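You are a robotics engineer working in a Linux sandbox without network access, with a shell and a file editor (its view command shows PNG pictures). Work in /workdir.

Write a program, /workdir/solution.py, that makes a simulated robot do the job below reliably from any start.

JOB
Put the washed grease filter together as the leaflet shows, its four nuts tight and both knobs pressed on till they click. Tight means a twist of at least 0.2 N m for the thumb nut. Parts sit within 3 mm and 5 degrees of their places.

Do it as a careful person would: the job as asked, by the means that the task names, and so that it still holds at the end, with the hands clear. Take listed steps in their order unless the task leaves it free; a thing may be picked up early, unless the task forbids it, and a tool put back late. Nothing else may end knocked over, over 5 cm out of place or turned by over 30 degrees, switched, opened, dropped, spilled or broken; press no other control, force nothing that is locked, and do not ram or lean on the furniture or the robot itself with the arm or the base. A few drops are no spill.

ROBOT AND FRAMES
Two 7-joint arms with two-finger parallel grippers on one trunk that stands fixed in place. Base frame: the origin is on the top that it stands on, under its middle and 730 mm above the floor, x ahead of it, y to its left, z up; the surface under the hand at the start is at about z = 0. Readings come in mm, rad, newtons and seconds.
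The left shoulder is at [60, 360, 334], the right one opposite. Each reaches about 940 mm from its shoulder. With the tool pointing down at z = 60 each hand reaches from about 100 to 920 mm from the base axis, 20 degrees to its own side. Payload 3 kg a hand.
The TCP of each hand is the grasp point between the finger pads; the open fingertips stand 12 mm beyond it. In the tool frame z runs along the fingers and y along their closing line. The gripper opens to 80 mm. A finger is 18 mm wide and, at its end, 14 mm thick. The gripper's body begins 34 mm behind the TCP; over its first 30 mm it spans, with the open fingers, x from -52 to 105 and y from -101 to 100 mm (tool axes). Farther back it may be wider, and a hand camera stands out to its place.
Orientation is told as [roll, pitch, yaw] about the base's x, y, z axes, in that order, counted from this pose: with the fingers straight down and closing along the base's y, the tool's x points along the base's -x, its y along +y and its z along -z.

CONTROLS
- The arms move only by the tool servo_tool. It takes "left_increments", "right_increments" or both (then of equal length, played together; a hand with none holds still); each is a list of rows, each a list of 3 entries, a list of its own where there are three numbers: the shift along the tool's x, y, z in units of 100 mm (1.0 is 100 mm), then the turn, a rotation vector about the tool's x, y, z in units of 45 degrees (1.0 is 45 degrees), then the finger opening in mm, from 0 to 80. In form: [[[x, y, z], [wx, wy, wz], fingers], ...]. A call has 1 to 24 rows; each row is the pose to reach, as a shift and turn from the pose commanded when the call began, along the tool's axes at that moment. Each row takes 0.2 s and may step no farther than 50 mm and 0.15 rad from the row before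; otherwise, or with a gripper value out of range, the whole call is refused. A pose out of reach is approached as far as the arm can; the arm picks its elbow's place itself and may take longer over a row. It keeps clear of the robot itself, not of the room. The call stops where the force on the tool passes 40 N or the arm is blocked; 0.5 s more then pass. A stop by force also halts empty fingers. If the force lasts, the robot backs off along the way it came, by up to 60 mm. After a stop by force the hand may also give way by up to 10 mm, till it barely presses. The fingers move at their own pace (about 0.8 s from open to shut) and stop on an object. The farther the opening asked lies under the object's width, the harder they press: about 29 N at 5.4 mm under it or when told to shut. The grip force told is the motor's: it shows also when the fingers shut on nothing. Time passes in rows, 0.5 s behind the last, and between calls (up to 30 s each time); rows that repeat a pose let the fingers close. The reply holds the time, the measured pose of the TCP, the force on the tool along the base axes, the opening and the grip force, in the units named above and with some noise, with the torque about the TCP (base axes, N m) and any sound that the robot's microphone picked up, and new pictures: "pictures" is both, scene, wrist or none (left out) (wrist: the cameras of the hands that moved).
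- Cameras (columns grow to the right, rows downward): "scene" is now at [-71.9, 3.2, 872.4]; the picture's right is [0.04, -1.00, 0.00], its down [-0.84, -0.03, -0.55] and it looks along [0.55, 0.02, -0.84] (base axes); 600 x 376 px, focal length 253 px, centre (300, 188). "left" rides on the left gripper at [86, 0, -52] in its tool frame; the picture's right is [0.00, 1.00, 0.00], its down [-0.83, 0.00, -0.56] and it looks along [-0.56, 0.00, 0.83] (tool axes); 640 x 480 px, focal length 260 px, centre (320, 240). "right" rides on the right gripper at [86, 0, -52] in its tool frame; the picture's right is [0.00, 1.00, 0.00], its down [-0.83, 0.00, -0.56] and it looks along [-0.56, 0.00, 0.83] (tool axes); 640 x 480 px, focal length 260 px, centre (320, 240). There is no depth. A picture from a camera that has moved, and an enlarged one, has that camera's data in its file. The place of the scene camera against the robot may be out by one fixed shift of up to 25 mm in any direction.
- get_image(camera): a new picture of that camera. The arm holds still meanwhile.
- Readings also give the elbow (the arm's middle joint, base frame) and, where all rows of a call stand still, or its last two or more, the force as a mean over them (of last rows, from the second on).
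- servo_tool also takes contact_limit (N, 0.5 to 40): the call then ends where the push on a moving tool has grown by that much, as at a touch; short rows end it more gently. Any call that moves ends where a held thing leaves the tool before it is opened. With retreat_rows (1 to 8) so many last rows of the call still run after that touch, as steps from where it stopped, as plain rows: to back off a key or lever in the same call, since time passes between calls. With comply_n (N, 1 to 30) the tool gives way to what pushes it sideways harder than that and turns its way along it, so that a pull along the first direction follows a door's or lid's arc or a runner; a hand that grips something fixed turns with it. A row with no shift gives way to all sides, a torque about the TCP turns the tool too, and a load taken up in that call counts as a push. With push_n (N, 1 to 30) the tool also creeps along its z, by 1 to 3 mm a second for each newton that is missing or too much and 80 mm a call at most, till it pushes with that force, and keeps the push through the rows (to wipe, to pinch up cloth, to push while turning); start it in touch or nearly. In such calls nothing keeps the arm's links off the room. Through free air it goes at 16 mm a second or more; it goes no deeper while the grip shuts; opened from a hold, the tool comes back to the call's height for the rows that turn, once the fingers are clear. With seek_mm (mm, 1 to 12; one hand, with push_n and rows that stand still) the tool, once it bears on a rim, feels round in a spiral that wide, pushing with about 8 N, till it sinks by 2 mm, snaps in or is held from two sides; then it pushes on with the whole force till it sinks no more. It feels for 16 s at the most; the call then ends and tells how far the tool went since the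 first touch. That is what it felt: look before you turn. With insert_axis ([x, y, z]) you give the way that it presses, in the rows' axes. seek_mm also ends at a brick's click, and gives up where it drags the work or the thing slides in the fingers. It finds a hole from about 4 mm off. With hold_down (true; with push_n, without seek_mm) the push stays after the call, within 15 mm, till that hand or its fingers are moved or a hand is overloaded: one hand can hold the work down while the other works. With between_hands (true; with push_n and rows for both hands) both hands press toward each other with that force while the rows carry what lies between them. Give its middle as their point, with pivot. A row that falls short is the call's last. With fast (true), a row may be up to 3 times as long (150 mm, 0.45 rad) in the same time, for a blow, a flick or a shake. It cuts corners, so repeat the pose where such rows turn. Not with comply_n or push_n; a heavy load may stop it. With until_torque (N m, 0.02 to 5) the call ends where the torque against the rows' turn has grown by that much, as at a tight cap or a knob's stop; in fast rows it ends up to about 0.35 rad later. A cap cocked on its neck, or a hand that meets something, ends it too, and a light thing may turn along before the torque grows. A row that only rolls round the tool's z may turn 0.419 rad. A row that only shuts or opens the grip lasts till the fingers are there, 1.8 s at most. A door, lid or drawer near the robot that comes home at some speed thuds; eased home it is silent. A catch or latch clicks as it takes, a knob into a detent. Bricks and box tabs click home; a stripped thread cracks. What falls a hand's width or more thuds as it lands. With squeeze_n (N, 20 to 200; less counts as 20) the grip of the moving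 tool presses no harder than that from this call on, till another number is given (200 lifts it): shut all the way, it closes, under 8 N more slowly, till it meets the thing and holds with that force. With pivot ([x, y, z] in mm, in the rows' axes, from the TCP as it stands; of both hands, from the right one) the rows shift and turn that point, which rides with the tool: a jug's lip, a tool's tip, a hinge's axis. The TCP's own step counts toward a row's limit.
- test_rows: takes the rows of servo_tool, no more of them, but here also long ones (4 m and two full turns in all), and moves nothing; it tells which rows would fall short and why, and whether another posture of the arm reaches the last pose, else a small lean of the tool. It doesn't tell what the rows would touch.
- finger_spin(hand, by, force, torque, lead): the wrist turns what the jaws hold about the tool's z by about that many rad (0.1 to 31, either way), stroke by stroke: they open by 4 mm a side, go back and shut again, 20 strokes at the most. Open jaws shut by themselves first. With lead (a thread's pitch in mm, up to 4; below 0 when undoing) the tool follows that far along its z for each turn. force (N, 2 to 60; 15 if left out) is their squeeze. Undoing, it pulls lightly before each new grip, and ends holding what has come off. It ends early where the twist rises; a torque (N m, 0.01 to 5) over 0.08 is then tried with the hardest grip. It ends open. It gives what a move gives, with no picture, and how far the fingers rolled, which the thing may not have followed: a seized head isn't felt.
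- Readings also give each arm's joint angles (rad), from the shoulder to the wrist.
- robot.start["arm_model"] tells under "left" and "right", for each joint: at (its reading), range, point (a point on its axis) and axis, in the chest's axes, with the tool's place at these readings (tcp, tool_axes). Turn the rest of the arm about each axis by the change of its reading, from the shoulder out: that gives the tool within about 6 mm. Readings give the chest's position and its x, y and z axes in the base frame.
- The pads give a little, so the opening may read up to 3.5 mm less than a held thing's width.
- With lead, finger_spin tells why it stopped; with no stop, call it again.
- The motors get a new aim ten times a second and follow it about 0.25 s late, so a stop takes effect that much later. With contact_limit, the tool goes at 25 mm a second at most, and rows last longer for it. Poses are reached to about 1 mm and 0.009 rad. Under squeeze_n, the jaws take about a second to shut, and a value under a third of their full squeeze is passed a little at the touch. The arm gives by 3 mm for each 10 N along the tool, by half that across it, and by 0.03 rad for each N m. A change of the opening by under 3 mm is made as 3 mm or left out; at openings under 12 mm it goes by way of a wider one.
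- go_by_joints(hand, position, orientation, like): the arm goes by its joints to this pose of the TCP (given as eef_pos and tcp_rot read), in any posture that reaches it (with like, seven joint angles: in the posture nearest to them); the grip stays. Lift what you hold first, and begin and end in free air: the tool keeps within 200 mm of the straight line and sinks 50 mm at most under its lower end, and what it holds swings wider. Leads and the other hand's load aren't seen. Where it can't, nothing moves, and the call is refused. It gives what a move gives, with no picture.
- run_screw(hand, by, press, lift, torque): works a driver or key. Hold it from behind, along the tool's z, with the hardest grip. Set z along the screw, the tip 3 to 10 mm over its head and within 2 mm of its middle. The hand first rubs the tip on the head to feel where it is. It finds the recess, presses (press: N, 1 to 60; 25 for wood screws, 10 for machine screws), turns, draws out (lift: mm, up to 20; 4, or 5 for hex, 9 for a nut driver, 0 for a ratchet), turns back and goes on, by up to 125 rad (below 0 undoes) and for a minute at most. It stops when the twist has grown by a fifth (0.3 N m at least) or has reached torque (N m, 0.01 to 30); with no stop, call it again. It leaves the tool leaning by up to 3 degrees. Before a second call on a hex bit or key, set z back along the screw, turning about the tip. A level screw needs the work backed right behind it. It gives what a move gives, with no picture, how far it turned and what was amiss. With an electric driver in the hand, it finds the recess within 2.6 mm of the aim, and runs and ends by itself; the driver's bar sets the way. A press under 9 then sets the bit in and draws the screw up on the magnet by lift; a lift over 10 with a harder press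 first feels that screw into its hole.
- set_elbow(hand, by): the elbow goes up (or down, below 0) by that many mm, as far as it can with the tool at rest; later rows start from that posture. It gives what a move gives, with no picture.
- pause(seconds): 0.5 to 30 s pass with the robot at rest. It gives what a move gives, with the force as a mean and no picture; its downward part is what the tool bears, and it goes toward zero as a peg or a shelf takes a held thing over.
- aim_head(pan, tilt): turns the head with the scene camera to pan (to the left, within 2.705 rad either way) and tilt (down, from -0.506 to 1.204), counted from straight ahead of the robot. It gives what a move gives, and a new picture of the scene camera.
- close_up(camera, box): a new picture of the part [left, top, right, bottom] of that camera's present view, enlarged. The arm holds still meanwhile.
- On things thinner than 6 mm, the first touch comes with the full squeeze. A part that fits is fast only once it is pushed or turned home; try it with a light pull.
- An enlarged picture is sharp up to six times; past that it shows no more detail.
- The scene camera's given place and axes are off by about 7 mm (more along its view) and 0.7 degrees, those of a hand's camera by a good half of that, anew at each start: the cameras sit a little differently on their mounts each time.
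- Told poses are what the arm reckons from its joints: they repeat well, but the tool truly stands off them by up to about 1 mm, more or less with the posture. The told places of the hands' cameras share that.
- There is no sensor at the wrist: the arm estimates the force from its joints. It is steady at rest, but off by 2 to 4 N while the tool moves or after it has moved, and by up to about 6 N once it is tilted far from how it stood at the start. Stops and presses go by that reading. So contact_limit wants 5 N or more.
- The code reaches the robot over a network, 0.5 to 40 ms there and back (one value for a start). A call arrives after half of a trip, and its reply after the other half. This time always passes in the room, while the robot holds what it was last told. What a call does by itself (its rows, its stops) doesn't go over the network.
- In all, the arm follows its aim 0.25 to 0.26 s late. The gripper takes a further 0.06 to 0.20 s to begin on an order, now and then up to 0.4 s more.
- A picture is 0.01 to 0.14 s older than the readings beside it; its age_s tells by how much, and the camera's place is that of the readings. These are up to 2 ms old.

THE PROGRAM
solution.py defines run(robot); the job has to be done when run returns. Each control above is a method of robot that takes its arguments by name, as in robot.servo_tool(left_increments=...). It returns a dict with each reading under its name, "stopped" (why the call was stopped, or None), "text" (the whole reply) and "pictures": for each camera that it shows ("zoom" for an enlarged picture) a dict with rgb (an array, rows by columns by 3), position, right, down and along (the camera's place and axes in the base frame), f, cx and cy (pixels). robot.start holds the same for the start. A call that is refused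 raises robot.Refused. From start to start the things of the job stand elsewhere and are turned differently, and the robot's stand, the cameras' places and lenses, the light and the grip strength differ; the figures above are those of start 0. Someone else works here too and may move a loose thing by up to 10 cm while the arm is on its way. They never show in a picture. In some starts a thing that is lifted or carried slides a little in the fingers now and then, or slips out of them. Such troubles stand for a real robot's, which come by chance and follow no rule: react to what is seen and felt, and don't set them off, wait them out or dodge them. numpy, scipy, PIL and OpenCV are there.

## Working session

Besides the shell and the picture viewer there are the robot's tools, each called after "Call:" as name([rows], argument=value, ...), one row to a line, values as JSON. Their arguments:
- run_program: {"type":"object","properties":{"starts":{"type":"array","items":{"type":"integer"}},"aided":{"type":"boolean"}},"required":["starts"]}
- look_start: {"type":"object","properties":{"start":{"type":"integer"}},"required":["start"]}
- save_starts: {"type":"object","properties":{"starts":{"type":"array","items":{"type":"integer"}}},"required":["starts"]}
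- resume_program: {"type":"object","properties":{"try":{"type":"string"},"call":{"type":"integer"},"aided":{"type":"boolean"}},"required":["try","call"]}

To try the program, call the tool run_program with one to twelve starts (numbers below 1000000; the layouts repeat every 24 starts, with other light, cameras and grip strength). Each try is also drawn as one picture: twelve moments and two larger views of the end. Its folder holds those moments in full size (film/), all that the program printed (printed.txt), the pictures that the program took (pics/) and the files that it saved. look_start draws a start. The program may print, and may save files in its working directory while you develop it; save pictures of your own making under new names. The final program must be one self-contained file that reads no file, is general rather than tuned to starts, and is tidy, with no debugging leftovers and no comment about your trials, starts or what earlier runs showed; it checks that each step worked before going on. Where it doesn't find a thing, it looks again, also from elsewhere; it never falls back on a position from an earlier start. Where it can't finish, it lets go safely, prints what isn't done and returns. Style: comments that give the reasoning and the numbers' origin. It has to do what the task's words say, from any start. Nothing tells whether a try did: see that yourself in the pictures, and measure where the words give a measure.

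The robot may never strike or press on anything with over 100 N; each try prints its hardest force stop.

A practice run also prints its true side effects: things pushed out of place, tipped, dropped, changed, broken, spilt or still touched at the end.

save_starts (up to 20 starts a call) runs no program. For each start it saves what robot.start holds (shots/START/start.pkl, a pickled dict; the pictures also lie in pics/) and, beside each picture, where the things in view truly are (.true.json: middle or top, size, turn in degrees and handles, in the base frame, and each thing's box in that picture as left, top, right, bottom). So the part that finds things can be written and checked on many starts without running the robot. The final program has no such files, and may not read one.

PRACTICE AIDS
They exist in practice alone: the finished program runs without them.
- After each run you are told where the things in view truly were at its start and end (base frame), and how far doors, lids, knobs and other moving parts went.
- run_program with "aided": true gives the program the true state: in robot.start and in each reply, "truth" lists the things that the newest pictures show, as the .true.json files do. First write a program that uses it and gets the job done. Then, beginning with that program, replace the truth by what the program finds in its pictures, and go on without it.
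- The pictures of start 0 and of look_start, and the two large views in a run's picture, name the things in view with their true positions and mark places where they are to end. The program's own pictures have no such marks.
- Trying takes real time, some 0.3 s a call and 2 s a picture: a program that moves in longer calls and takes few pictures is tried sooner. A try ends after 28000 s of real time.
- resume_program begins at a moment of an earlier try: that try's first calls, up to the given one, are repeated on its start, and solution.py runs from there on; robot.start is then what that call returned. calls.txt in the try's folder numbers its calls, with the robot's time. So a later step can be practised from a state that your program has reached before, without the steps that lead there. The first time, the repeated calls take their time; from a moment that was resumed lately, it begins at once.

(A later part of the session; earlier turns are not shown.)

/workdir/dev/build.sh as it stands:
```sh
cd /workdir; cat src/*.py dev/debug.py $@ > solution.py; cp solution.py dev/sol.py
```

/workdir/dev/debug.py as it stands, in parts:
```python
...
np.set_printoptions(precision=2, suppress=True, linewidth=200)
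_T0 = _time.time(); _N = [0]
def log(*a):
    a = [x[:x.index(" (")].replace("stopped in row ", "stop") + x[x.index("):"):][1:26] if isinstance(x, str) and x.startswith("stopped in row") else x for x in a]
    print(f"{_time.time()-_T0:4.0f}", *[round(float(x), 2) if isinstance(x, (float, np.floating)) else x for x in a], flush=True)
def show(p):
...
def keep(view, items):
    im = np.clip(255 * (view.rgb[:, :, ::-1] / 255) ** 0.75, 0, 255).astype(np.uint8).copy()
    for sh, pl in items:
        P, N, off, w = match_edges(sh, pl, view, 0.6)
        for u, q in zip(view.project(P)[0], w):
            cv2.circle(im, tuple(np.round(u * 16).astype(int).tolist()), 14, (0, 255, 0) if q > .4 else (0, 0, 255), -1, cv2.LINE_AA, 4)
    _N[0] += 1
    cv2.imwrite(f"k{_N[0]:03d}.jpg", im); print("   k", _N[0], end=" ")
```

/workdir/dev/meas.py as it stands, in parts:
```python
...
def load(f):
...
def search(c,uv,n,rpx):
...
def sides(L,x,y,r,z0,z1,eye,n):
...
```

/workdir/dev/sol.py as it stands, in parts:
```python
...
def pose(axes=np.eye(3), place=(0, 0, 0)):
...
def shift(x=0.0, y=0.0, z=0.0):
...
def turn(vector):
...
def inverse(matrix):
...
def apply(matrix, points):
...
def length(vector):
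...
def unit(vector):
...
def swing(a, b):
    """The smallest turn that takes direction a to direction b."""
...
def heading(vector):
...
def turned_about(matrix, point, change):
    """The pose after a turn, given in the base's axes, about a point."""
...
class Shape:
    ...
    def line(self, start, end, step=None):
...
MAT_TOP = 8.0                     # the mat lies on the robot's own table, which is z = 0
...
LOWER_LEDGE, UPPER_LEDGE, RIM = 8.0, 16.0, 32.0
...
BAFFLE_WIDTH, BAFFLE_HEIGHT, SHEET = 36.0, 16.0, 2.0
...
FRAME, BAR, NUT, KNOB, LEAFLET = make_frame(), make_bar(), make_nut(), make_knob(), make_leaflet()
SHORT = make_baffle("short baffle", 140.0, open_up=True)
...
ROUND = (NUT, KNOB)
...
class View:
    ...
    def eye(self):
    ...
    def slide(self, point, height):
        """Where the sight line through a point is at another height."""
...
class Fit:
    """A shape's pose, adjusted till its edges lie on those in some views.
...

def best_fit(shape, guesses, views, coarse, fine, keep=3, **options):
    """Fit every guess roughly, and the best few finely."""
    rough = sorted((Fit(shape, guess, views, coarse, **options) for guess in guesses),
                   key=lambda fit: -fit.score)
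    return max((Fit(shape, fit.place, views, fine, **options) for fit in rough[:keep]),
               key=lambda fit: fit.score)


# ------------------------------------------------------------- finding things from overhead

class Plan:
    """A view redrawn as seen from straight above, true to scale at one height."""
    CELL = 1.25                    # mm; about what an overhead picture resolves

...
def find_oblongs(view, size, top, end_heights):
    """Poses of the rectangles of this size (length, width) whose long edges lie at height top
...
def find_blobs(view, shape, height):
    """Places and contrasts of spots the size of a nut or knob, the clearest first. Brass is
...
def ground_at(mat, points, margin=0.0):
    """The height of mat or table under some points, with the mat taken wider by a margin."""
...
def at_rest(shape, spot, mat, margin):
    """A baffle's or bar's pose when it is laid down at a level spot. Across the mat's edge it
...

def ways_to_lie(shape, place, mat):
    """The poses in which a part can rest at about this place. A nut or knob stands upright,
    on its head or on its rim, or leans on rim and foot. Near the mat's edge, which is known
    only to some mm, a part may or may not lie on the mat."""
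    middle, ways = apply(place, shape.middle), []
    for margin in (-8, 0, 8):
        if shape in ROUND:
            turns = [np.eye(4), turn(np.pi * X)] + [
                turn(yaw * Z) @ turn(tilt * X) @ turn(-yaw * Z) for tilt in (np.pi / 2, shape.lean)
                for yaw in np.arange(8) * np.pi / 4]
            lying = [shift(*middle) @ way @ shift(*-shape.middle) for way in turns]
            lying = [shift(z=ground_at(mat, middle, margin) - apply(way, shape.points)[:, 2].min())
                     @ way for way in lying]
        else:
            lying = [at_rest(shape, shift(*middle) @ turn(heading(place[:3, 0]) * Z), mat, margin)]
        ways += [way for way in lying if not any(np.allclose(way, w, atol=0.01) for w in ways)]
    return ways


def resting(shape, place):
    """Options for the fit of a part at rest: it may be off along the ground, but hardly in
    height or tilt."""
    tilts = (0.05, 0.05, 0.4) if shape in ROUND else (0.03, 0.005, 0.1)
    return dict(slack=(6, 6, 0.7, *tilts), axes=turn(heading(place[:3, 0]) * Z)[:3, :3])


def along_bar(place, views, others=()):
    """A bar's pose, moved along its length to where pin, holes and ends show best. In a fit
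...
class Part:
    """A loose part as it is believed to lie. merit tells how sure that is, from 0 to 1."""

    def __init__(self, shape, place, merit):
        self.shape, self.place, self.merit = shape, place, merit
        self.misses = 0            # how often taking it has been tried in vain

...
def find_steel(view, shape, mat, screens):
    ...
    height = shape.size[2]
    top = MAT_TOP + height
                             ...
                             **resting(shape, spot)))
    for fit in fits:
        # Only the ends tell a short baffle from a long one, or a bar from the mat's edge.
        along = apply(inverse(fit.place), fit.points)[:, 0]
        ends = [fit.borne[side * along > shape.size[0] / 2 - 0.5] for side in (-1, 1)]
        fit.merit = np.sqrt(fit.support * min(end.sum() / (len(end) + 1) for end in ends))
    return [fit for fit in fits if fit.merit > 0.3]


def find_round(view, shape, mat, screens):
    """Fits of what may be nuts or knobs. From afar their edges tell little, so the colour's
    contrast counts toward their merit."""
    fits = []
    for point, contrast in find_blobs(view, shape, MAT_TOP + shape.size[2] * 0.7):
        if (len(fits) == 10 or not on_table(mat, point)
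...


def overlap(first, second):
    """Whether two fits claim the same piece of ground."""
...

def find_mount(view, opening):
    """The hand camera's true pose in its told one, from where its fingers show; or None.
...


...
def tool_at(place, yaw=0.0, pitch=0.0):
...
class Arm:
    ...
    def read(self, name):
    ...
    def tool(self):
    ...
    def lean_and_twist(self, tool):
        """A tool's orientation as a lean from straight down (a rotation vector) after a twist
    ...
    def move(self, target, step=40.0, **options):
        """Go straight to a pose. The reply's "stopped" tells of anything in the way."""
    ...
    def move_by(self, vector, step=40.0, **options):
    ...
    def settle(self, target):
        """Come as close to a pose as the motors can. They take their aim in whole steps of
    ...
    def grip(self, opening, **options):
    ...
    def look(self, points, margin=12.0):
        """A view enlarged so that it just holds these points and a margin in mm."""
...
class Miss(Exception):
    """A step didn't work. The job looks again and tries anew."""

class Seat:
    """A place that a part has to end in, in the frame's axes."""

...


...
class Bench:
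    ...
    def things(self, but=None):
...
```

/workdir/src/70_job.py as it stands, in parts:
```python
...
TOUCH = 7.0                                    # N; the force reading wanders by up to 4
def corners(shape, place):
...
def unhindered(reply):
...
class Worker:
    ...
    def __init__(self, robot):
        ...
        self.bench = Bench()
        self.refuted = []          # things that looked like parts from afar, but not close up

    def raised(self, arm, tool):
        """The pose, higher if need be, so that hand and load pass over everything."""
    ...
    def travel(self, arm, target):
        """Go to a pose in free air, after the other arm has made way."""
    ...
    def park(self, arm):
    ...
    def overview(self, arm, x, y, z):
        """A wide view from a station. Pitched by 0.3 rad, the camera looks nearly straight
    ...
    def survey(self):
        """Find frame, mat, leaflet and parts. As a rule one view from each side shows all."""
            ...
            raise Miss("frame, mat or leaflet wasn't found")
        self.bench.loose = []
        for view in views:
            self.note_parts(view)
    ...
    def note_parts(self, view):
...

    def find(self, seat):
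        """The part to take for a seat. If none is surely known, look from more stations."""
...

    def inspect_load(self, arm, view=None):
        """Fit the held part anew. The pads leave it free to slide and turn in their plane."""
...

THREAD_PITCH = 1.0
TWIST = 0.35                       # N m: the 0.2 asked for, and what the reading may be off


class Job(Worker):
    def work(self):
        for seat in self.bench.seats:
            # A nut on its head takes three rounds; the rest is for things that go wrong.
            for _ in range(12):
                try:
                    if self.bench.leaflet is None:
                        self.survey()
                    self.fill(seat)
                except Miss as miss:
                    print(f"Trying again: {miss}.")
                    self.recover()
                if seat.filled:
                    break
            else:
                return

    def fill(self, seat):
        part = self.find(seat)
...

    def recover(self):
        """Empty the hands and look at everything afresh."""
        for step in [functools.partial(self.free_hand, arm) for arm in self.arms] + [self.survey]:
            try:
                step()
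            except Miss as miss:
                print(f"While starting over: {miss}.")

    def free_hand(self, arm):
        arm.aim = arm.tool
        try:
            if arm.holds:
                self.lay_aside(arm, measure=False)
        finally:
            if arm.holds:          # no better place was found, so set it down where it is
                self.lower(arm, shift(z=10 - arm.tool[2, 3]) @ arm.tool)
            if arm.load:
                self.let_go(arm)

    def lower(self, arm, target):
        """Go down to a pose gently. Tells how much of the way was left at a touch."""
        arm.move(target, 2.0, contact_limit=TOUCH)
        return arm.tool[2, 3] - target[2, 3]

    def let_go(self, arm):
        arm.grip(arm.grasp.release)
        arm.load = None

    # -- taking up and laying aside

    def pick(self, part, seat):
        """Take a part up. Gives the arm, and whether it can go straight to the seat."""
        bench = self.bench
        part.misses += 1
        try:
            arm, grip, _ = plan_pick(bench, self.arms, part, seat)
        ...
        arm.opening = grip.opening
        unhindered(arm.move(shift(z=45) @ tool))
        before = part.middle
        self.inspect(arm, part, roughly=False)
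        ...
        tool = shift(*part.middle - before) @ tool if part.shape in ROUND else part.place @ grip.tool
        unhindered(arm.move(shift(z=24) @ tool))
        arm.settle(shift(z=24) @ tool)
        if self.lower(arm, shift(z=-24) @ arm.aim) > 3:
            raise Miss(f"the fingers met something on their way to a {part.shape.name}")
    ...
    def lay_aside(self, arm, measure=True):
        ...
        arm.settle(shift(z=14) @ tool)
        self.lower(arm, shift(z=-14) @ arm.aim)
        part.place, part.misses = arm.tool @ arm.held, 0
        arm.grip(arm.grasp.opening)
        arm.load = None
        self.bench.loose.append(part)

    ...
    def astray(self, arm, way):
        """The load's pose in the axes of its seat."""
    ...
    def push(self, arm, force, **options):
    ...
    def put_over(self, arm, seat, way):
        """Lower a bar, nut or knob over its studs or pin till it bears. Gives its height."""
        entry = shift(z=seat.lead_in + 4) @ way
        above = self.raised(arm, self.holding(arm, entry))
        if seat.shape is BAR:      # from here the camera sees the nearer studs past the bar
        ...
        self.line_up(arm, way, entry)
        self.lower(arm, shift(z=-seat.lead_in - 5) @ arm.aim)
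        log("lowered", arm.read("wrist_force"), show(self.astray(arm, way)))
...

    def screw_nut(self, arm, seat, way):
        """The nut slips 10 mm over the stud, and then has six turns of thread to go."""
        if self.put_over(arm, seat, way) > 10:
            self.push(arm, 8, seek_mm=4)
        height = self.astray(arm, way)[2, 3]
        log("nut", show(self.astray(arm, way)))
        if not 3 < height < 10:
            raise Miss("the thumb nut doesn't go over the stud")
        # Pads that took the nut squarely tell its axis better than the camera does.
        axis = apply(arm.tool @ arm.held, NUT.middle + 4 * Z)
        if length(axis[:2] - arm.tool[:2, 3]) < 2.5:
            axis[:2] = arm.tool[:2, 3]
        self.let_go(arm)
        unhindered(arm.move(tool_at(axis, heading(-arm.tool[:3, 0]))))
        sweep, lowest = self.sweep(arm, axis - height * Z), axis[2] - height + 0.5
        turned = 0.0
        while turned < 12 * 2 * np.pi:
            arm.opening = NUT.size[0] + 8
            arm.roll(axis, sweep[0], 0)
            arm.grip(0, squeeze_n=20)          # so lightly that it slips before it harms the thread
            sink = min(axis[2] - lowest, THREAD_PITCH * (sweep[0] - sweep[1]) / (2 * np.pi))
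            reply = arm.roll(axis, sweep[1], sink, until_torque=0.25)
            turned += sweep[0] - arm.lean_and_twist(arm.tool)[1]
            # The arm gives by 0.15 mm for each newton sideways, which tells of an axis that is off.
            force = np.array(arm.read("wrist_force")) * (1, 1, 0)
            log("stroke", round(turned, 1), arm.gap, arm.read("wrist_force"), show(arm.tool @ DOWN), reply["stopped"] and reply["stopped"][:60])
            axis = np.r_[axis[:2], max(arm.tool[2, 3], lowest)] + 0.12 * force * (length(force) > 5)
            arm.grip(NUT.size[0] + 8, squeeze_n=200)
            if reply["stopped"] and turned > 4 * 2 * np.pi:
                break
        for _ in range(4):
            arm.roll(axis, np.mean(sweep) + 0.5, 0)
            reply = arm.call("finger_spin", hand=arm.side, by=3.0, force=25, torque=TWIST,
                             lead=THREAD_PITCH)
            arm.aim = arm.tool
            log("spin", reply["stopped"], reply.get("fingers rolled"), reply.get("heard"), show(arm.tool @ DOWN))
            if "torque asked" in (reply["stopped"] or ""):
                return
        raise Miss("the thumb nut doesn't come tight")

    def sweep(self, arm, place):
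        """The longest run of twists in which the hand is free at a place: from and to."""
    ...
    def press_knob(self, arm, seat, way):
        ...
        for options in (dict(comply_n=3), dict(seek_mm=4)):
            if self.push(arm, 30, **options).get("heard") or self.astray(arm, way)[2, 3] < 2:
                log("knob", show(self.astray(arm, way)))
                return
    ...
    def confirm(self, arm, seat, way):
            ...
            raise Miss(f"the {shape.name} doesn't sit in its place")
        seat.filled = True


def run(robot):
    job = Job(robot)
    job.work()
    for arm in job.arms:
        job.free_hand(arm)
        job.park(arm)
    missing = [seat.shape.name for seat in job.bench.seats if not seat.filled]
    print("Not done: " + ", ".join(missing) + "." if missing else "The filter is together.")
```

View /workdir/v/a.png

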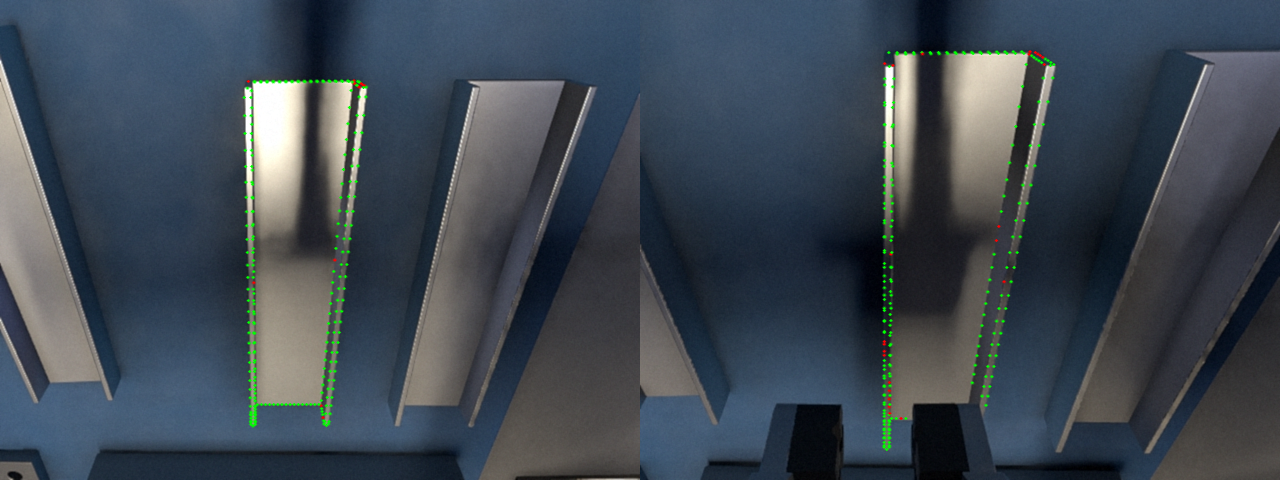

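```bash
cd /workdir; cat > dev/ed.py <<'E'
def sub(f,a,b):
    f='/workdir/src/'+{'H':'10_head','S':'20_shapes','V':'30_vision','F':'40_find','A':'50_arm','P':'60_plan','J':'70_job'}[f]+'.py'
    s=open(f).read(); assert s.count(a)==1,(f,a[:60],s.count(a)); open(f,'w').write(s.replace(a,b))
def between(f,a,b,new):
    f='/workdir/src/'+{'H':'10_head','S':'20_shapes','V':'30_vision','F':'40_find','A':'50_arm','P':'60_plan','J':'70_job'}[f]+'.py'
    s=open(f).read(); assert s.count(a)==1,(f,a[:60],s.count(a)); i=s.index(a); j=s.index(b,i+1) if b else len(s); open(f,'w').write(s[:i]+new+s[j:])
E
PYTHONPATH=dev python3 - <<'E'
from ed import *
between('V','def best_fit(',None,'''def best_fit(shape, guesses, views, coarse, fine, keep=3, **options):
    """Fit every guess roughly, and the best few finely."""
    def ranked(places, reaches):
        return sorted((Fit(shape, place, views, reaches, **options) for place in places),
                      key=lambda fit: -fit.score)

    best = ranked([fit.place for fit in ranked(guesses, coarse)[:keep]], fine)[0]
    if shape is SHORT:             # the two edges of a wall are easily taken for each other
        best = ranked([best.place @ shift(y=y) for y in (0, -SHEET, SHEET)], fine[-2:])[0]
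    return best


''')
between('F','def ways_to_lie(','def resting(','''def attitudes(shape):
    """How a nut or knob can rest: upright, on its head, on its rim, or on rim and foot."""
    return [np.eye(4), turn(np.pi * X)] + [
        turn(yaw * Z) @ turn(tilt * X) @ turn(-yaw * Z) for tilt in (np.pi / 2, shape.lean)
        for yaw in np.arange(8) * np.pi / 4]


def ways_to_lie(shape, place, mat):
    """The poses in which a part can rest on the ground at about this place. Near the mat's
    edge, which is known only to some mm, it may or may not lie on the mat."""
    middle, ways = apply(place, shape.middle), []
    for margin in (-8, 0, 8):
        if shape in ROUND:
            lying = [shift(*middle) @ way @ shift(*-shape.middle) for way in attitudes(shape)]
            lying = [shift(z=ground_at(mat, middle, margin) - apply(way, shape.points)[:, 2].min())
                     @ way for way in lying]
        else:
            lying = [at_rest(shape, shift(*middle) @ turn(heading(place[:3, 0]) * Z), mat, margin)]
        ways += [way for way in lying if not any(np.allclose(way, w, atol=0.01) for w in ways)]
    return ways


''')
sub('F','''    def __init__(self, shape, place, merit):
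        self.shape, self.place, self.merit = shape, place, merit
''','''    def __init__(self, shape, place, merit, fallen=False):
        self.shape, self.place, self.merit = shape, place, merit
        self.fallen = fallen       # measured from several sides, since it may lie on anything
''')
between('F','''    for fit in fits:
        # Only the ends''','def find_round(','''    for fit in fits:
        fit.merit = steel_merit(fit)
    return [fit for fit in fits if fit.merit > 0.3]


def steel_merit(fit):
    """Only the ends tell a short baffle from a long one, or a bar from the mat's edge."""
    along = apply(inverse(fit.place), fit.points)[:, 0]
    ends = [fit.borne[side * along > fit.shape.size[0] / 2 - 0.5] for side in (-1, 1)]
    return np.sqrt(fit.support * min(end.sum() / (len(end) + 1) for end in ends))


''')
sub('F','def find_mount(','''def fallen_steel(view, shape):
    """For each outline of the right size, at any height, the poses that would show it so."""
    for top in MAT_TOP + shape.size[2] + np.array([0, 14, 28, 42]):
        for spot in find_oblongs(view, shape.size[:2], top, [top])[:25]:
            yield [shift(*view.slide(spot[:3, 3], top + rise)) @ pose(spot[:3, :3])
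                   @ turn(pitch / shape.size[0] * Y) @ turn(roll * X) @ shift(z=-shape.size[2])
                   for pitch in (0, -18, 18, -36, 36) for rise in (0, -5, 5)
                   for roll in (0, -0.3, 0.3)]


def fallen_round(view, shape):
    """For each spot of the right colour, the poses along its sight line."""
    for point, _ in find_blobs(view, shape, MAT_TOP + RIM):
        yield [shift(*view.slide(point, height)) @ way @ shift(*-shape.middle)
               for height in range(12, 75, 7) for way in attitudes(shape)]


def find_fallen(views, shape, near, things):
    """The fit of a part that lies round a point on whatever it fell on, or None. Its height
    and tilt are unknown, so it takes views from several sides. Known things don't count."""
    def known(place):
        return any(other is shape and length(apply(at, shape.middle) - apply(place, shape.middle)) < 9
                   and (shape in ROUND or abs(at[:3, 0] @ place[:3, 0]) > 0.99) for other, at in things)

    starts = []
    for view in views:
        for guesses in (fallen_round if shape in ROUND else fallen_steel)(view, shape):
            if length(guesses[0][:2, 3] - near[:2]) < 200 and not any(map(known, guesses)):
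                starts.append((Fit(shape, guesses[0], [view], (2, 1.5)).support, guesses))
    fits = [best_fit(shape, guesses, views, (3, 2), (2, 1.5, 1, 0.7), keep=4, others=things)
            for _, guesses in sorted(starts, key=lambda start: -start[0])[:10 if shape in ROUND else 24]]
    for fit in fits:
        fit.merit = fit.support if shape in ROUND else steel_merit(fit)
    fits = [fit for fit in fits if not known(fit.place)]
    log("fallen", [(round(float(f.merit), 2), round(f.score), show(f.place)) for f in sorted(fits, key=lambda f: -f.score)[:3]])
    return max((fit for fit in fits if fit.merit > 0.45), key=lambda fit: fit.score, default=None)


def find_mount(''')
sub('P','''class Seat:''','''class Lost(Exception):
    """A part can't be found anywhere, so the job can't go on."""


class Seat:''')
sub('J','''        self.refuted = []          # things that looked like parts from afar, but not close up
''','''        self.refuted = []          # things that looked like parts from afar, but not close up
        self.missing = None        # the shape of a part that has gone astray, and its last place
''')
sub('J','''        self.bench.loose = []
        for view''','''        self.bench.loose = [part for part in self.bench.loose if part.fallen]
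        for view''')
between('J','    def find(self, seat):','    def inspect_load(','''    def search(self, shape, point):
        """Look from three sides for a part that has fallen or been moved. Tells if it's found."""
        x, y = np.clip(point[0], 450, 660), point[1]
        arm, views = self.left if y > 0 else self.right, []
        arm.opening = 80.0
        for dx, dy in ((-30, 70), (70, 0), (-30, -70)):
            self.travel(arm, tool_at((x + dx, y + dy, 260), 0, 0.3))
            views.append(arm.look(np.array([[*point[:2], RIM]]), 120 + shape.size[0] / 2))
        fit = find_fallen(views, shape, point, self.bench.things())
        dump("search", views=views, shape=shape, point=point, things=self.bench.things())
        for view in views: keep(view, [(shape, fit.place)] if fit else [])
        if fit:
            self.bench.loose = [part for part in self.bench.loose
                                if part.merit > 0.45 or not overlap(fit, part)]
            self.bench.loose.append(Part(shape, fit.place, 1.0, fallen=True))
        return bool(fit)

    def find(self, seat):
        """The part to take for a seat: first one that may lie in the way, else the nearest.
        If none is surely known, look from more stations."""
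        bench = self.bench
        goal = (bench.frame @ seat.place)[:3, 3]
        # Over the mat: both halves, the middle, the far edge, both ends, the near edge.
        stations = [apply(bench.mat, (x, y, 0)) for x, y in (
            (0, -300), (0, 300), (60, 0), (130, -250), (130, 250), (0, -520), (0, 520),
            (-130, -300), (-130, 300))]
        nooks = [apply(bench.frame, (x, 0, 0)) for x in (-80, 80)]
        while True:
            best = max((part for part in bench.loose if part.shape is seat.shape), default=None,
                       key=lambda part: min(part.merit, 0.5) + 0.5 * part.fallen
                       - length(part.middle - goal) / 5e3 - 0.1 * part.misses)
            if best and (best.merit > 0.35 or not nooks):
                return best
            if stations:
                x, y, _ = stations.pop(0)
                self.note_parts(self.overview(self.left if y > 0 else self.right, x, y, 320))
            elif nooks:
                self.search(seat.shape, nooks.pop())
            else:
                raise Lost(f"no {seat.shape.name} can be found")

    def inspect(self, arm, part, roughly):
        """Fit a loose part anew in a close view. If it isn't there, it is struck off."""
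        bench, shape = self.bench, part.shape
        view = arm.look(corners(shape, part.place), 25 if roughly else 12)
        guesses = [part.place]
        if roughly and not part.fallen:
            guesses = [shift(x, y) @ way for way in ways_to_lie(shape, part.place, bench.mat)
                       for x in (-6, 0, 6) for y in (-6, 0, 6)]
        fit = best_fit(shape, guesses, [view], (3, 2, 1.5) if roughly else (1.5,), (1.2, 0.8, 0.6),
                       others=bench.things(part), **resting(shape, part.place))
        log("inspect", shape.name, round(fit.support, 2), show(fit.place), "was", show(part.place))
        keep(view, [(shape, fit.place)])
        if fit.support < (0.35 if part.fallen else 0.5):
            bench.loose.remove(part)
            self.refuted.append(part)
            self.missing = shape, part.middle
            raise Miss(f"a {shape.name} doesn't lie as it was thought to")
        part.place, part.merit = fit.place, max(part.merit, fit.support)
        if shape is BAR:
            part.place = along_bar(fit.place, [view], bench.things(part))
        if shape in ROUND and abs(fit.place[2, 2]) > 0.99:      # the fit's tilt is just noise
            part.place = turned_about(fit.place, fit.middle,
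                                      swing(fit.place[:3, 2], np.sign(fit.place[2, 2]) * Z))

''')
between('J','THREAD_PITCH = 1.0','    def fill(self','''THREAD_PITCH = 1.0
TWIST = 0.3                        # N m: the 0.2 asked for, and what the reading may be off


class Job(Worker):
    def work(self):
        for seat in self.bench.seats:
            # A nut on its head takes three rounds; the rest is for things that go wrong.
            for _ in range(10):
                try:
                    if self.bench.leaflet is None:
                        self.survey()
                    self.fill(seat)
                except Miss as miss:
                    print(f"Trying again: {miss}.")
                    self.recover()
                if seat.filled:
                    break
            else:
                raise Lost(f"a {seat.shape.name} doesn't get to its place")

''')
between('J','    def recover(self):','    # -- taking up','''    def recover(self):
        """Empty the hands. Look for what has gone astray, or else at everything afresh."""
        try:
            for arm in self.arms:
                self.free_hand(arm)
            missing, self.missing = self.missing, None
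            if not (missing and self.search(*missing)):
                self.survey()
        except Miss as miss:
            print(f"While starting over: {miss}.")

    def free_hand(self, arm):
        arm.aim = arm.tool
        try:
            if arm.holds:
                self.lay_aside(arm, measure=False)
        finally:
            if arm.holds:          # no better place was found, so set it down where it is
                self.lower(arm, -arm.tool[2, 3] * Z)
            if arm.load:
                self.let_go(arm)

    def lower(self, arm, vector):
        """Move gently, till a touch at the latest. Tells how much of the way was left."""
        goal = arm.tool[:3, 3] + vector
        arm.move_by(vector, 2.0, contact_limit=TOUCH)
        return float((goal - arm.tool[:3, 3]) @ unit(vector))

    def let_go(self, arm):
        """Open the fingers. The part counts as astray till it is seen again."""
        self.missing = arm.load.shape, apply(arm.tool @ arm.held, arm.load.shape.middle)
        arm.grip(arm.grasp.release)
        arm.load = None

''')
sub('J','''        unhindered(arm.move(shift(z=45) @ tool))
''','''        unhindered(arm.move(tool @ shift(z=-45)))
''')
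sub('J','''        unhindered(arm.move(shift(z=24) @ tool))
        arm.settle(shift(z=24) @ tool)
        if self.lower(arm, shift(z=-24) @ arm.aim) > 3:''','''        unhindered(arm.move(tool @ shift(z=-24)))
        arm.settle(tool @ shift(z=-24))
        if self.lower(arm, 24 * tool[:3, 2]) > 4:''')
sub('J','''        self.lower(arm, shift(z=-14) @ arm.aim)
        part.place, part.misses = arm.tool @ arm.held, 0
        arm.grip(arm.grasp.opening)
        arm.load = None
        self.bench.loose.append(part)''','''        self.lower(arm, -14 * Z)
        if not arm.holds:
            raise Miss(f"the {part.shape.name} has left the fingers")
        self.bench.loose.append(Part(part.shape, arm.tool @ arm.held, 1.0))
        arm.grip(arm.grasp.opening)
        arm.load = None''')
sub('J','''        entry = shift(z=seat.lead_in + 4) @ way
''','''        *off, height = self.astray(arm, way)[:3, 3]
        if seat.shape in ROUND and length(off) < 4 and height < seat.lead_in:
            return height          # it was let go there before, and may be partly on
        entry = shift(z=seat.lead_in + 4) @ way
''')
sub('J',"self.lower(arm, shift(z=-seat.lead_in - 5) @ arm.aim)","self.lower(arm, -(seat.lead_in + 5) * Z)")
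between('J','    def screw_nut(','    def sweep(','''    def screw_nut(self, arm, seat, way):
        """The nut slips 10 mm over the stud, and then has some seven turns of thread to go."""
        if self.put_over(arm, seat, way) > 11:
            self.push(arm, 5, seek_mm=3)
        height = self.astray(arm, way)[2, 3]
        log("nut", show(self.astray(arm, way)))
        if height > 11:
            raise Miss("the thumb nut doesn't go over the stud")
        # Pads that took the nut squarely tell its axis better than the camera does.
        axis = apply(arm.tool @ arm.held, NUT.middle + 4 * Z)
        if length(axis[:2] - arm.tool[:2, 3]) < 2.5:
            axis[:2] = arm.tool[:2, 3]
        self.let_go(arm)
        unhindered(arm.move(tool_at(axis, heading(-arm.tool[:3, 0]))))
        self.tighten(arm, axis, height)

    def tighten(self, arm, axis, height):
        """Turn the nut down, stroke by stroke. The grip is light at first, so that it slips
        before it harms the thread. The nut is tight when two firm strokes in a row are stopped
        by the twist; the reading's noise alone doesn't do that."""
        first, last = self.sweep(arm, axis - height * Z)
        lowest, opening = axis[2] - height + 0.5, NUT.size[0] + 8
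        sunk, stops, arm.opening = 0.0, 0, opening
        for _ in range(int(14 * 2 * np.pi / (first - last))):       # twice the turns it takes
            firm = sunk > height - 3
            unhindered(arm.roll(axis, first, 0))
            arm.grip(0, squeeze_n=40 if firm else 20)
            if abs(arm.gap - NUT.size[0]) > 3.5:
                raise Miss("the thumb nut isn't between the fingers")
            sink = min(axis[2] - lowest, THREAD_PITCH * (first - last) / (2 * np.pi))
            reply = arm.roll(axis, last, sink, until_torque=TWIST)
            sunk += THREAD_PITCH * (first - arm.lean_and_twist(arm.tool)[1]) / (2 * np.pi)
            # The arm gives by 0.15 mm for each newton sideways, which tells of an axis that is off.
            force = np.array(arm.read("wrist_force")) * (1, 1, 0)
            log("stroke", sunk, firm, arm.gap, arm.read("wrist_force"), arm.tool[:3, 3], reply["stopped"])
            axis = np.r_[axis[:2], max(arm.tool[2, 3], lowest)] + 0.12 * force * (length(force) > 5)
            arm.grip(opening, squeeze_n=200)
            stops = stops + 1 if "torque grew" in (reply["stopped"] or "") else 0
            if firm and stops >= 2:
                return
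        raise Miss("the thumb nut doesn't come tight")

''')
sub('J','''or self.astray(arm, way)[2, 3] < 2:
                log''','''or self.astray(arm, way)[2, 3] < 4:
                log''')
sub('J',"        seat.filled = True\n","        seat.filled, self.missing = True, None\n")
between('J','def run(robot):',None,'''def run(robot):
    job = Job(robot)
    try:
        job.work()
    except Lost as reason:
        print(f"Giving up: {reason}.")
    for arm in job.arms:
        try:
            job.free_hand(arm)
            job.park(arm)
        except Miss as miss:
            print(f"While clearing away: {miss}.")
    missing = [seat.shape.name for seat in job.bench.seats if not seat.filled]
    print("Not done: " + ", ".join(missing) + "." if missing else "The filter is together.")
''')
E
cat >> dev/debug.py <<'E'
import pickle as _pickle
def dump(tag, views, shape, point, things):
    _pickle.dump(dict(views=[(dict(v.picture, rgb=np.asarray(v.rgb).astype(np.uint8)), v.mount) for v in views], shape=shape.name, point=point, things=[(s.name, p) for s, p in things]), open(f"{tag}{_N[0]:03d}.pkl", "wb"))
E
grep -n "self.lower(" src/70_job.py; sh dev/build.sh; python3 -c "import solution"; cat dev/t5.sh; sh dev/t5.sh 2>&1 | tail -15
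```

```text
288:                self.lower(arm, -arm.tool[2, 3] * Z)
332:        if self.lower(arm, 24 * tool[:3, 2]) > 4:
353:        self.lower(arm, -14 * Z)
434:        self.lower(arm, -(seat.lead_in + 5) * Z)
export OMP_NUM_THREADS=1; (python3 t5.py 0 3 4 6 7 8 > /tmp/a.txt 2>&1 &  python3 t5.py 9 10 11 1 2 5 > /tmp/b.txt 2>&1; wait); cat /tmp/a.txt /tmp/b.txt | tr -d "'," | sed 's/np.float32(\([0-9.]*\))/\1/g; s/np.float64(\([0-9.]*\))/\1/g'
python3.13: cant open file /workdir/t5.py: [Errno 2] No such file or directory
python3.13: cant open file /workdir/t5.py: [Errno 2] No such file or directory
```

```bash
cd /workdir; PYTHONPATH=dev python3 - <<'E'
from ed import *
sub('J',"NUT.middle + 4 * Z)","NUT.size[2] * Z)")
E
python3 - <<'E'
s=open('/workdir/dev/debug.py').read()
s=s.replace('for x in a], flush=True)','for x in a], flush=True, file=_LOG)').replace('_N = [0]','_N = [0]; _LOG = open("log.txt", "a")').replace('print("   k", _N[0], end=" ")','print("k%d" % _N[0], end=" ", file=_LOG)')
s+='''_print = print
def print(*a, **k):
    _print(*a, **k)
    if "file" not in k: _print("%4.0f >>" % (_time.time() - _T0), *a, file=_LOG, flush=True)
'''
s=s.replace("_print = print","import builtins; _print = builtins.print")
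open('/workdir/dev/debug.py','w').write(s)
E
sh dev/build.sh; cd dev; sh t5.sh 2>&1 | tail -15
```

```text
7 l 12 lo [0.5 0.69 0.73 -1] cl [0.42 0.59] knob [] (0.19 623 532 13) (0.18 374 413 21) (0.18 509 269 21)  nut [0.6 0.6] (0.76 331 320 19) (0.72 475 433 19) 
8 r 11 sh [0.76 0.74 0.56 0.58 0.58] cl [0.54 0.55] knob [0.75 0.59] (0.18 334 -315 22) (0.18 334 -349 22) 
8 l 12 lo [0.84 0.82 0.72 0.78] cl [-1 0.39]  nut [0.46 0.33] (0.88 431 332 19) (0.78 643 263 19) 
9 r 12 sh [0.59 0.63 0.46 0.52 0.56] cl [0.7 0.71] knob [0.55 0.58] 
9 l 14 lo [0.64 0.77 0.79 0.81] cl [0.44 0.65]  nut [0.8 0.7] (0.77 441 491 19) (0.76 396 272 19) 
10 r 15 sh [0.7 0.56 0.55 0.57 0.58] cl [0.73 0.72] knob [0.69 0.66] 
10 l 14 lo [0.9 0.87 0.75 0.8] cl [0.58 0.58] knob [] (0.18 682 208 14) (0.17 682 255 14)  nut [0.69 0.37] (0.88 328 199 19) (0.86 333 364 19) 
11 r 14 sh [0.68 0.73 0.62 0.62 0.59] cl [0.77 0.76] knob [0.75 0.71] (0.22 706 -395 14) 
11 l 14 lo [0.64 0.66 0.77 0.81] cl [0.6 0.58]  nut [0.84 0.69] (0.87 415 299 19) (0.74 562 440 19) 
1 r 14 sh [0.67 0.75 0.63 0.62 0.6] cl [0.76 0.76] knob [0.48 0.28] 
1 l 13 lo [0.89 0.88 0.79 0.79] cl [0.6 0.59] knob [] (0.18 685 469 14)  nut [0.78 0.71] (0.8 329 419 19) (0.66 648 431 19) 
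2 r 11 sh [0.66 0.79 0.52 0.59 0.59] cl [0.73 -1] knob [0.52 0.48] 
2 l 11 lo [0.77 0.83 0.78 0.81] cl [0.6 0.58]  nut [0.74 0.83] (0.79 653 268 19) (0.47 642 483 13) 
5 r 11 sh [0.58 0.76 0.64 0.56 0.57] cl [-1 -1] knob [0.64 0.75] (0.16 641 -117 22) 
5 l 12 lo [0.89 0.84 0.77 0.82] cl [0.65 0.66]  nut [0.82 0.72] (0.92 349 225 19) (0.46 313 418 12) 
```

Call:
run_program(starts=[0,1,2,4,5,8])

```text
start 0: the program ran to its end; ended at 1422 s after 783 calls; force stops 0; side effects: none; picture: runs/025_start0/film.png
truly, at the start (base frame, mm): filter frame middle [452.0, 25.0, 37.0], turned 90.0 degrees; short baffle middle [663.0, -289.0, 16.0], turned -2.0 degrees; short baffle middle [580.0, -232.0, 16.0], turned -180.0 degrees; short baffle middle [514.0, -233.0, 16.0], turned -180.0 degrees; short baffle middle [448.0, -233.0, 16.0], turned -180.0 degrees; short baffle middle [382.0, -233.0, 16.0], turned -180.0 degrees; long baffle middle [601.0, 480.0, 12.0], turned -89.0 degrees; long baffle middle [540.0, 298.0, 16.0], turned -180.0 degrees; long baffle middle [470.0, 297.0, 16.0], turned -180.0 degrees; long baffle middle [372.0, 302.0, 16.0], turned 161.0 degrees; clamp bar middle [663.0, 113.0, 18.0], turned -88.0 degrees; clamp bar middle [591.0, 26.0, 18.0], turned 90.0 degrees; lifting knob middle [411.0, -345.0, 20.0], turned -18.0 degrees; lifting knob middle [548.0, -355.0, 20.0], turned 1.0 degrees; thumb nut middle [607.0, 375.0, 16.0], turned -173.0 degrees; thumb nut middle [679.0, 347.0, 16.0], turned -130.0 degrees
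truly, at the end (base frame, mm): filter frame middle [452.0, 25.0, 37.0], turned 90.0 degrees; short baffle middle [452.0, 26.0, 24.0], turned 90.0 degrees; short baffle middle [452.0, 81.0, 24.0], turned -90.0 degrees; short baffle middle [451.0, 138.0, 24.0], turned 90.0 degrees; short baffle middle [453.0, -86.0, 24.0], turned -90.0 degrees; short baffle middle [452.0, -31.0, 24.0], turned -90.0 degrees; long baffle middle [452.0, 53.0, 32.0], turned -89.0 degrees; long baffle middle [453.0, -3.0, 32.0], turned -89.0 degrees; long baffle middle [453.0, -59.0, 32.0], turned -90.0 degrees; long baffle middle [451.0, 109.0, 32.0], turned 90.0 degrees; clamp bar middle [526.0, 27.0, 49.0], turned -90.0 degrees; clamp bar middle [377.0, 26.0, 49.0], turned 91.0 degrees; lifting knob middle [380.0, -5.0, 61.0], turned 37.0 degrees; lifting knob middle [379.0, 17.0, 68.0], turned 111.0 degrees; thumb nut middle [379.0, -117.0, 57.0], turned -160.0 degrees; thumb nut middle [525.0, 167.0, 57.0], turned 89.0 degrees
Trying again: stopped in row 2 (right hand): the held thing left the tool; the commanded pose is now the measured one.
Trying again: stopped in row 2 (left hand): the held thing left the tool; the commanded pose is now the measured one.
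Trying again: the knob doesn't sit in its place.
Trying again: a knob doesn't lie as it was thought to.
Trying again: no way to take a knob.
Trying again: no way to take a knob.
Trying again: no way to take a knob.
Trying again: no way to take a knob.
Trying again: no way to take a knob.
Trying again: no way to take a knob.
Trying again: the knob doesn't sit in its place.
Trying again: no way to take a knob.
Giving up: a knob doesn't get to its place.
Not done: knob, knob.

start 1: the program ran to its end; ended at 980 s after 681 calls; force stops 0; side effects: none; picture: runs/025_start1/film.png
truly, at the start (base frame, mm): filter frame middle [437.0, 18.0, 37.0], turned 90.0 degrees; short baffle middle [622.0, -429.0, 16.0], turned 3.0 degrees; short baffle middle [590.0, -212.0, 16.0], turned 135.0 degrees; short baffle middle [498.0, -240.0, 16.0], turned -180.0 degrees; short baffle middle [432.0, -240.0, 16.0], turned -180.0 degrees; short baffle middle [351.0, -277.0, 16.0], turned 174.0 degrees; long baffle middle [595.0, 290.0, 16.0], turned -180.0 degrees; long baffle middle [525.0, 290.0, 16.0], turned -180.0 degrees; long baffle middle [455.0, 290.0, 16.0], turned -180.0 degrees; long baffle middle [385.0, 289.0, 16.0], turned -180.0 degrees; clamp bar middle [632.0, 19.0, 18.0], turned 90.0 degrees; clamp bar middle [576.0, 18.0, 18.0], turned 90.0 degrees; lifting knob middle [461.0, -349.0, 20.0], turned -44.0 degrees; lifting knob middle [427.0, -419.0, 20.0], turned -34.0 degrees; thumb nut middle [395.0, 466.0, 16.0], turned 117.0 degrees; thumb nut middle [659.0, 286.0, 16.0], turned -155.0 degrees
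truly, at the end (base frame, mm): filter frame middle [435.0, 19.0, 37.0], turned 90.0 degrees; short baffle middle [434.0, 20.0, 24.0], turned -90.0 degrees; short baffle middle [435.0, -36.0, 24.0], turned -90.0 degrees; short baffle middle [434.0, 131.0, 24.0], turned -90.0 degrees; short baffle middle [435.0, -92.0, 24.0], turned -90.0 degrees; short baffle middle [434.0, 75.0, 24.0], turned 90.0 degrees; long baffle middle [434.0, 46.0, 32.0], turned -90.0 degrees; long baffle middle [436.0, -9.0, 32.0], turned -90.0 degrees; long baffle middle [436.0, -65.0, 32.0], turned -90.0 degrees; long baffle middle [435.0, 103.0, 32.0], turned -90.0 degrees; clamp bar middle [508.0, 20.0, 49.0], turned 90.0 degrees; clamp bar middle [361.0, 19.0, 49.0], turned 90.0 degrees; lifting knob middle [361.0, 19.0, 61.0], turned 47.0 degrees; lifting knob middle [508.0, 20.0, 61.0], turned 56.0 degrees; thumb nut middle [510.0, -122.0, 57.0], turned -60.0 degrees; thumb nut middle [362.0, -122.0, 57.0], turned 103.0 degrees
Trying again: stopped in row 2 (left hand): the held thing left the tool; the commanded pose is now the measured one.
The filter is together.

start 2: the program ran to its end; ended at 1038 s after 730 calls; force stops 0; side effects: none; picture: runs/025_start2/film.png
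truly, at the start (base frame, mm): filter frame middle [440.0, 10.0, 37.0], turned 90.0 degrees; short baffle middle [632.0, -248.0, 16.0], turned 180.0 degrees; short baffle middle [580.0, -407.0, 16.0], turned -120.0 degrees; short baffle middle [500.0, -248.0, 16.0], turned -180.0 degrees; short baffle middle [434.0, -248.0, 16.0], turned 180.0 degrees; short baffle middle [368.0, -248.0, 16.0], turned 180.0 degrees; long baffle middle [600.0, 282.0, 16.0], turned 180.0 degrees; long baffle middle [530.0, 282.0, 16.0], turned 180.0 degrees; long baffle middle [460.0, 282.0, 16.0], turned 180.0 degrees; long baffle middle [349.0, 373.0, 16.0], turned 139.0 degrees; clamp bar middle [635.0, 10.0, 18.0], turned 90.0 degrees; clamp bar middle [579.0, 10.0, 18.0], turned 90.0 degrees; lifting knob middle [350.0, -354.0, 20.0], turned -174.0 degrees; lifting knob middle [413.0, -348.0, 20.0], turned -152.0 degrees; thumb nut middle [579.0, 402.0, 16.0], turned 144.0 degrees; thumb nut middle [458.0, 459.0, 16.0], turned 101.0 degrees
truly, at the end (base frame, mm): filter frame middle [439.0, 10.0, 37.0], turned 90.0 degrees; short baffle middle [439.0, 66.0, 24.0], turned -90.0 degrees; short baffle middle [438.0, 10.0, 24.0], turned -90.0 degrees; short baffle middle [439.0, 123.0, 24.0], turned 90.0 degrees; short baffle middle [438.0, -101.0, 24.0], turned -90.0 degrees; short baffle middle [438.0, -45.0, 24.0], turned -90.0 degrees; long baffle middle [439.0, -18.0, 32.0], turned -90.0 degrees; long baffle middle [438.0, 95.0, 32.0], turned -90.0 degrees; long baffle middle [437.0, -74.0, 32.0], turned -90.0 degrees; long baffle middle [439.0, 38.0, 32.0], turned -90.0 degrees; clamp bar middle [513.0, 11.0, 49.0], turned 90.0 degrees; clamp bar middle [364.0, 12.0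, 49.0], turned 90.0 degrees; lifting knob middle [513.0, 11.0, 61.0], turned -172.0 degrees; lifting knob middle [364.0, 12.0, 62.0], turned -52.0 degrees; thumb nut middle [364.0, -130.0, 57.0], turned -1.0 degrees; thumb nut middle [513.0, 151.0, 57.0], turned 155.0 degrees
Trying again: stopped in row 2 (left hand): the held thing left the tool; the commanded pose is now the measured one.
Trying again: stopped in row 2 (left hand): the held thing left the tool; the commanded pose is now the measured one.
The filter is together.

start 4: the program ran to its end; ended at 1028 s after 874 calls; force stops 0; side effects: none; picture: runs/025_start4/film.png
truly, at the start (base frame, mm): filter frame middle [490.0, -140.0, 37.0], turned 90.0 degrees; short baffle middle [692.0, -538.0, 16.0], turned 176.0 degrees; short baffle middle [616.0, -398.0, 16.0], turned 180.0 degrees; short baffle middle [550.0, -398.0, 16.0], turned 180.0 degrees; short baffle middle [484.0, -398.0, 16.0], turned 180.0 degrees; short baffle middle [391.0, -504.0, 16.0], turned 42.0 degrees; long baffle middle [650.0, 132.0, 16.0], turned 180.0 degrees; long baffle middle [580.0, 195.0, 16.0], turned 12.0 degrees; long baffle middle [510.0, 132.0, 16.0], turned 180.0 degrees; long baffle middle [440.0, 132.0, 16.0], turned 180.0 degrees; clamp bar middle [685.0, -140.0, 18.0], turned 90.0 degrees; clamp bar middle [629.0, -140.0, 18.0], turned 90.0 degrees; lifting knob middle [518.0, -549.0, 20.0], turned 155.0 degrees; lifting knob middle [709.0, -396.0, 20.0], turned 57.0 degrees; thumb nut middle [654.0, 253.0, 16.0], turned 178.0 degrees; thumb nut middle [709.0, 146.0, 16.0], turned -118.0 degrees
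truly, at the end (base frame, mm): filter frame middle [489.0, -140.0, 37.0], turned 90.0 degrees; short baffle middle [489.0, -139.0, 24.0], turned 90.0 degrees; short baffle middle [489.0, -196.0, 24.0], turned 90.0 degrees; short baffle middle [489.0, -28.0, 24.0], turned -90.0 degrees; short baffle middle [489.0, -252.0, 24.0], turned 90.0 degrees; short baffle middle [489.0, -84.0, 24.0], turned 90.0 degrees; long baffle middle [489.0, -168.0, 32.0], turned 90.0 degrees; long baffle middle [489.0, -111.0, 32.0], turned -90.0 degrees; long baffle middle [489.0, -224.0, 32.0], turned 90.0 degrees; long baffle middle [489.0, -56.0, 32.0], turned -90.0 degrees; clamp bar middle [562.0, -141.0, 50.0], turned 90.0 degrees; clamp bar middle [415.0, -139.0, 49.0], turned 90.0 degrees; lifting knob middle [518.0, -549.0, 20.0], turned 155.0 degrees; lifting knob middle [709.0, -396.0, 20.0], turned 57.0 degrees; thumb nut middle [415.0, -281.0, 57.0], turned -140.0 degrees; thumb nut middle [415.0, 1.0, 57.0], turned -63.0 degrees
Trying again: a long baffle doesn't lie as it was thought to.
Giving up: a thumb nut doesn't get to its place.
Not done: thumb nut, knob, knob.

start 5: the program ran to its end; ended at 1284 s after 793 calls; force stops 1, the hardest at 40 N; side effects: none; picture: runs/025_start5/film.png
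truly, at the start (base frame, mm): filter frame middle [445.0, 29.0, 37.0], turned 90.0 degrees; short baffle middle [637.0, -229.0, 16.0], turned 180.0 degrees; short baffle middle [571.0, -229.0, 16.0], turned 180.0 degrees; short baffle middle [505.0, -229.0, 16.0], turned 180.0 degrees; short baffle middle [439.0, -229.0, 16.0], turned 180.0 degrees; short baffle middle [357.0, -382.0, 16.0], turned -45.0 degrees; long baffle middle [606.0, 301.0, 16.0], turned 180.0 degrees; long baffle middle [536.0, 301.0, 16.0], turned 180.0 degrees; long baffle middle [466.0, 301.0, 16.0], turned 180.0 degrees; long baffle middle [396.0, 302.0, 16.0], turned 180.0 degrees; clamp bar middle [640.0, 29.0, 18.0], turned 90.0 degrees; clamp bar middle [584.0, 29.0, 18.0], turned 90.0 degrees; lifting knob middle [486.0, -399.0, 20.0], turned -170.0 degrees; lifting knob middle [647.0, -373.0, 20.0], turned -100.0 degrees; thumb nut middle [495.0, 434.0, 16.0], turned -177.0 degrees; thumb nut middle [666.0, 380.0, 16.0], turned 15.0 degrees
truly, at the end (base frame, mm): filter frame middle [445.0, 32.0, 37.0], turned 90.0 degrees; short baffle middle [444.0, 88.0, 24.0], turned -90.0 degrees; short baffle middle [444.0, -24.0, 24.0], turned 90.0 degrees; short baffle middle [444.0, 144.0, 24.0], turned 90.0 degrees; short baffle middle [445.0, -80.0, 24.0], turned -90.0 degrees; short baffle middle [444.0, 32.0, 24.0], turned 90.0 degrees; long baffle middle [444.0, 60.0, 32.0], turned -90.0 degrees; long baffle middle [445.0, 4.0, 32.0], turned -90.0 degrees; long baffle middle [444.0, -52.0, 32.0], turned -90.0 degrees; long baffle middle [445.0, 116.0, 32.0], turned -90.0 degrees; clamp bar middle [518.0, 33.0, 49.0], turned 90.0 degrees; clamp bar middle [371.0, 32.0, 49.0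], turned 90.0 degrees; lifting knob middle [371.0, 32.0, 61.0], turned -80.0 degrees; lifting knob middle [518.0, 33.0, 61.0], turned 108.0 degrees; thumb nut middle [370.0, -109.0, 57.0], turned 130.0 degrees; thumb nut middle [519.0, 172.0, 57.0], turned -48.0 degrees
Trying again: stopped in row 2 (right hand): the held thing left the tool; the commanded pose is now the measured one.
Trying again: stopped in row 2 (left hand): the held thing left the tool; the commanded pose is now the measured one.
Trying again: a thumb nut doesn't lie as it was thought to.
Trying again: stopped in row 3 (left hand): the held thing left the tool; the commanded pose is now the measured one.
Trying again: the thumb nut doesn't come tight.
The filter is together.

start 8: the program ran to its end; ended at 1014 s after 775 calls; force stops 0; side effects: none; picture: runs/025_start8/film.png
truly, at the start (base frame, mm): filter frame middle [435.0, -87.0, 37.0], turned 90.0 degrees; short baffle middle [628.0, -345.0, 16.0], turned -180.0 degrees; short baffle middle [577.0, -516.0, 16.0], turned -171.0 degrees; short baffle middle [531.0, -359.0, 16.0], turned -177.0 degrees; short baffle middle [430.0, -345.0, 16.0], turned -180.0 degrees; short baffle middle [364.0, -346.0, 16.0], turned -180.0 degrees; long baffle middle [594.0, 185.0, 16.0], turned -180.0 degrees; long baffle middle [524.0, 185.0, 16.0], turned -180.0 degrees; long baffle middle [454.0, 185.0, 16.0], turned -180.0 degrees; long baffle middle [384.0, 184.0, 16.0], turned -180.0 degrees; clamp bar middle [630.0, -87.0, 18.0], turned 90.0 degrees; clamp bar middle [574.0, -87.0, 18.0], turned 90.0 degrees; lifting knob middle [388.0, -488.0, 20.0], turned -37.0 degrees; lifting knob middle [266.0, -386.0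, 12.0], turned 167.0 degrees; thumb nut middle [677.0, 199.0, 12.0], turned -5.0 degrees; thumb nut middle [514.0, 388.0, 13.0], turned -175.0 degrees
truly, at the end (base frame, mm): filter frame middle [434.0, -87.0, 37.0], turned 90.0 degrees; short baffle middle [435.0, -31.0, 24.0], turned -90.0 degrees; short baffle middle [434.0, -86.0, 24.0], turned 90.0 degrees; short baffle middle [434.0, -143.0, 24.0], turned -90.0 degrees; short baffle middle [435.0, -198.0, 24.0], turned -90.0 degrees; short baffle middle [434.0, 25.0, 24.0], turned 90.0 degrees; long baffle middle [433.0, -59.0, 32.0], turned -90.0 degrees; long baffle middle [434.0, -115.0, 32.0], turned -89.0 degrees; long baffle middle [434.0, -171.0, 32.0], turned -90.0 degrees; long baffle middle [435.0, -3.0, 32.0], turned -89.0 degrees; clamp bar middle [507.0, -87.0, 50.0], turned 90.0 degrees; clamp bar middle [361.0, -87.0, 49.0], turned 90.0 degrees; lifting knob middle [388.0, -488.0, 20.0], turned -37.0 degrees; lifting knob middle [266.0, -386.0, 12.0], turned 167.0 degrees; thumb nut middle [677.0, 199.0, 12.0], turned -5.0 degrees; thumb nut middle [459.0, 156.0, 16.0], turned -114.0 degrees
Trying again: a short baffle doesn't lie as it was thought to.
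Trying again: the clamp bar doesn't sit in its place.
Trying again: a thumb nut doesn't lie as it was thought to.
Trying again: a thumb nut doesn't lie as it was thought to.
Trying again: stopped in row 2 (left hand): the held thing left the tool; the commanded pose is now the measured one.
While starting over: a pose was out of reach.
Trying again: a pose was out of reach.
While starting over: a pose was out of reach.
Trying again: a pose was out of reach.
While starting over: a pose was out of reach.
Trying again: a pose was out of reach.
While starting over: a pose was out of reach.
Trying again: a pose was out of reach.
While starting over: a pose was out of reach.
Trying again: a pose was out of reach.
While starting over: a pose was out of reach.
Giving up: a thumb nut doesn't get to its place.
While clearing away: a pose was out of reach.
Not done: thumb nut, thumb nut, knob, knob.
```

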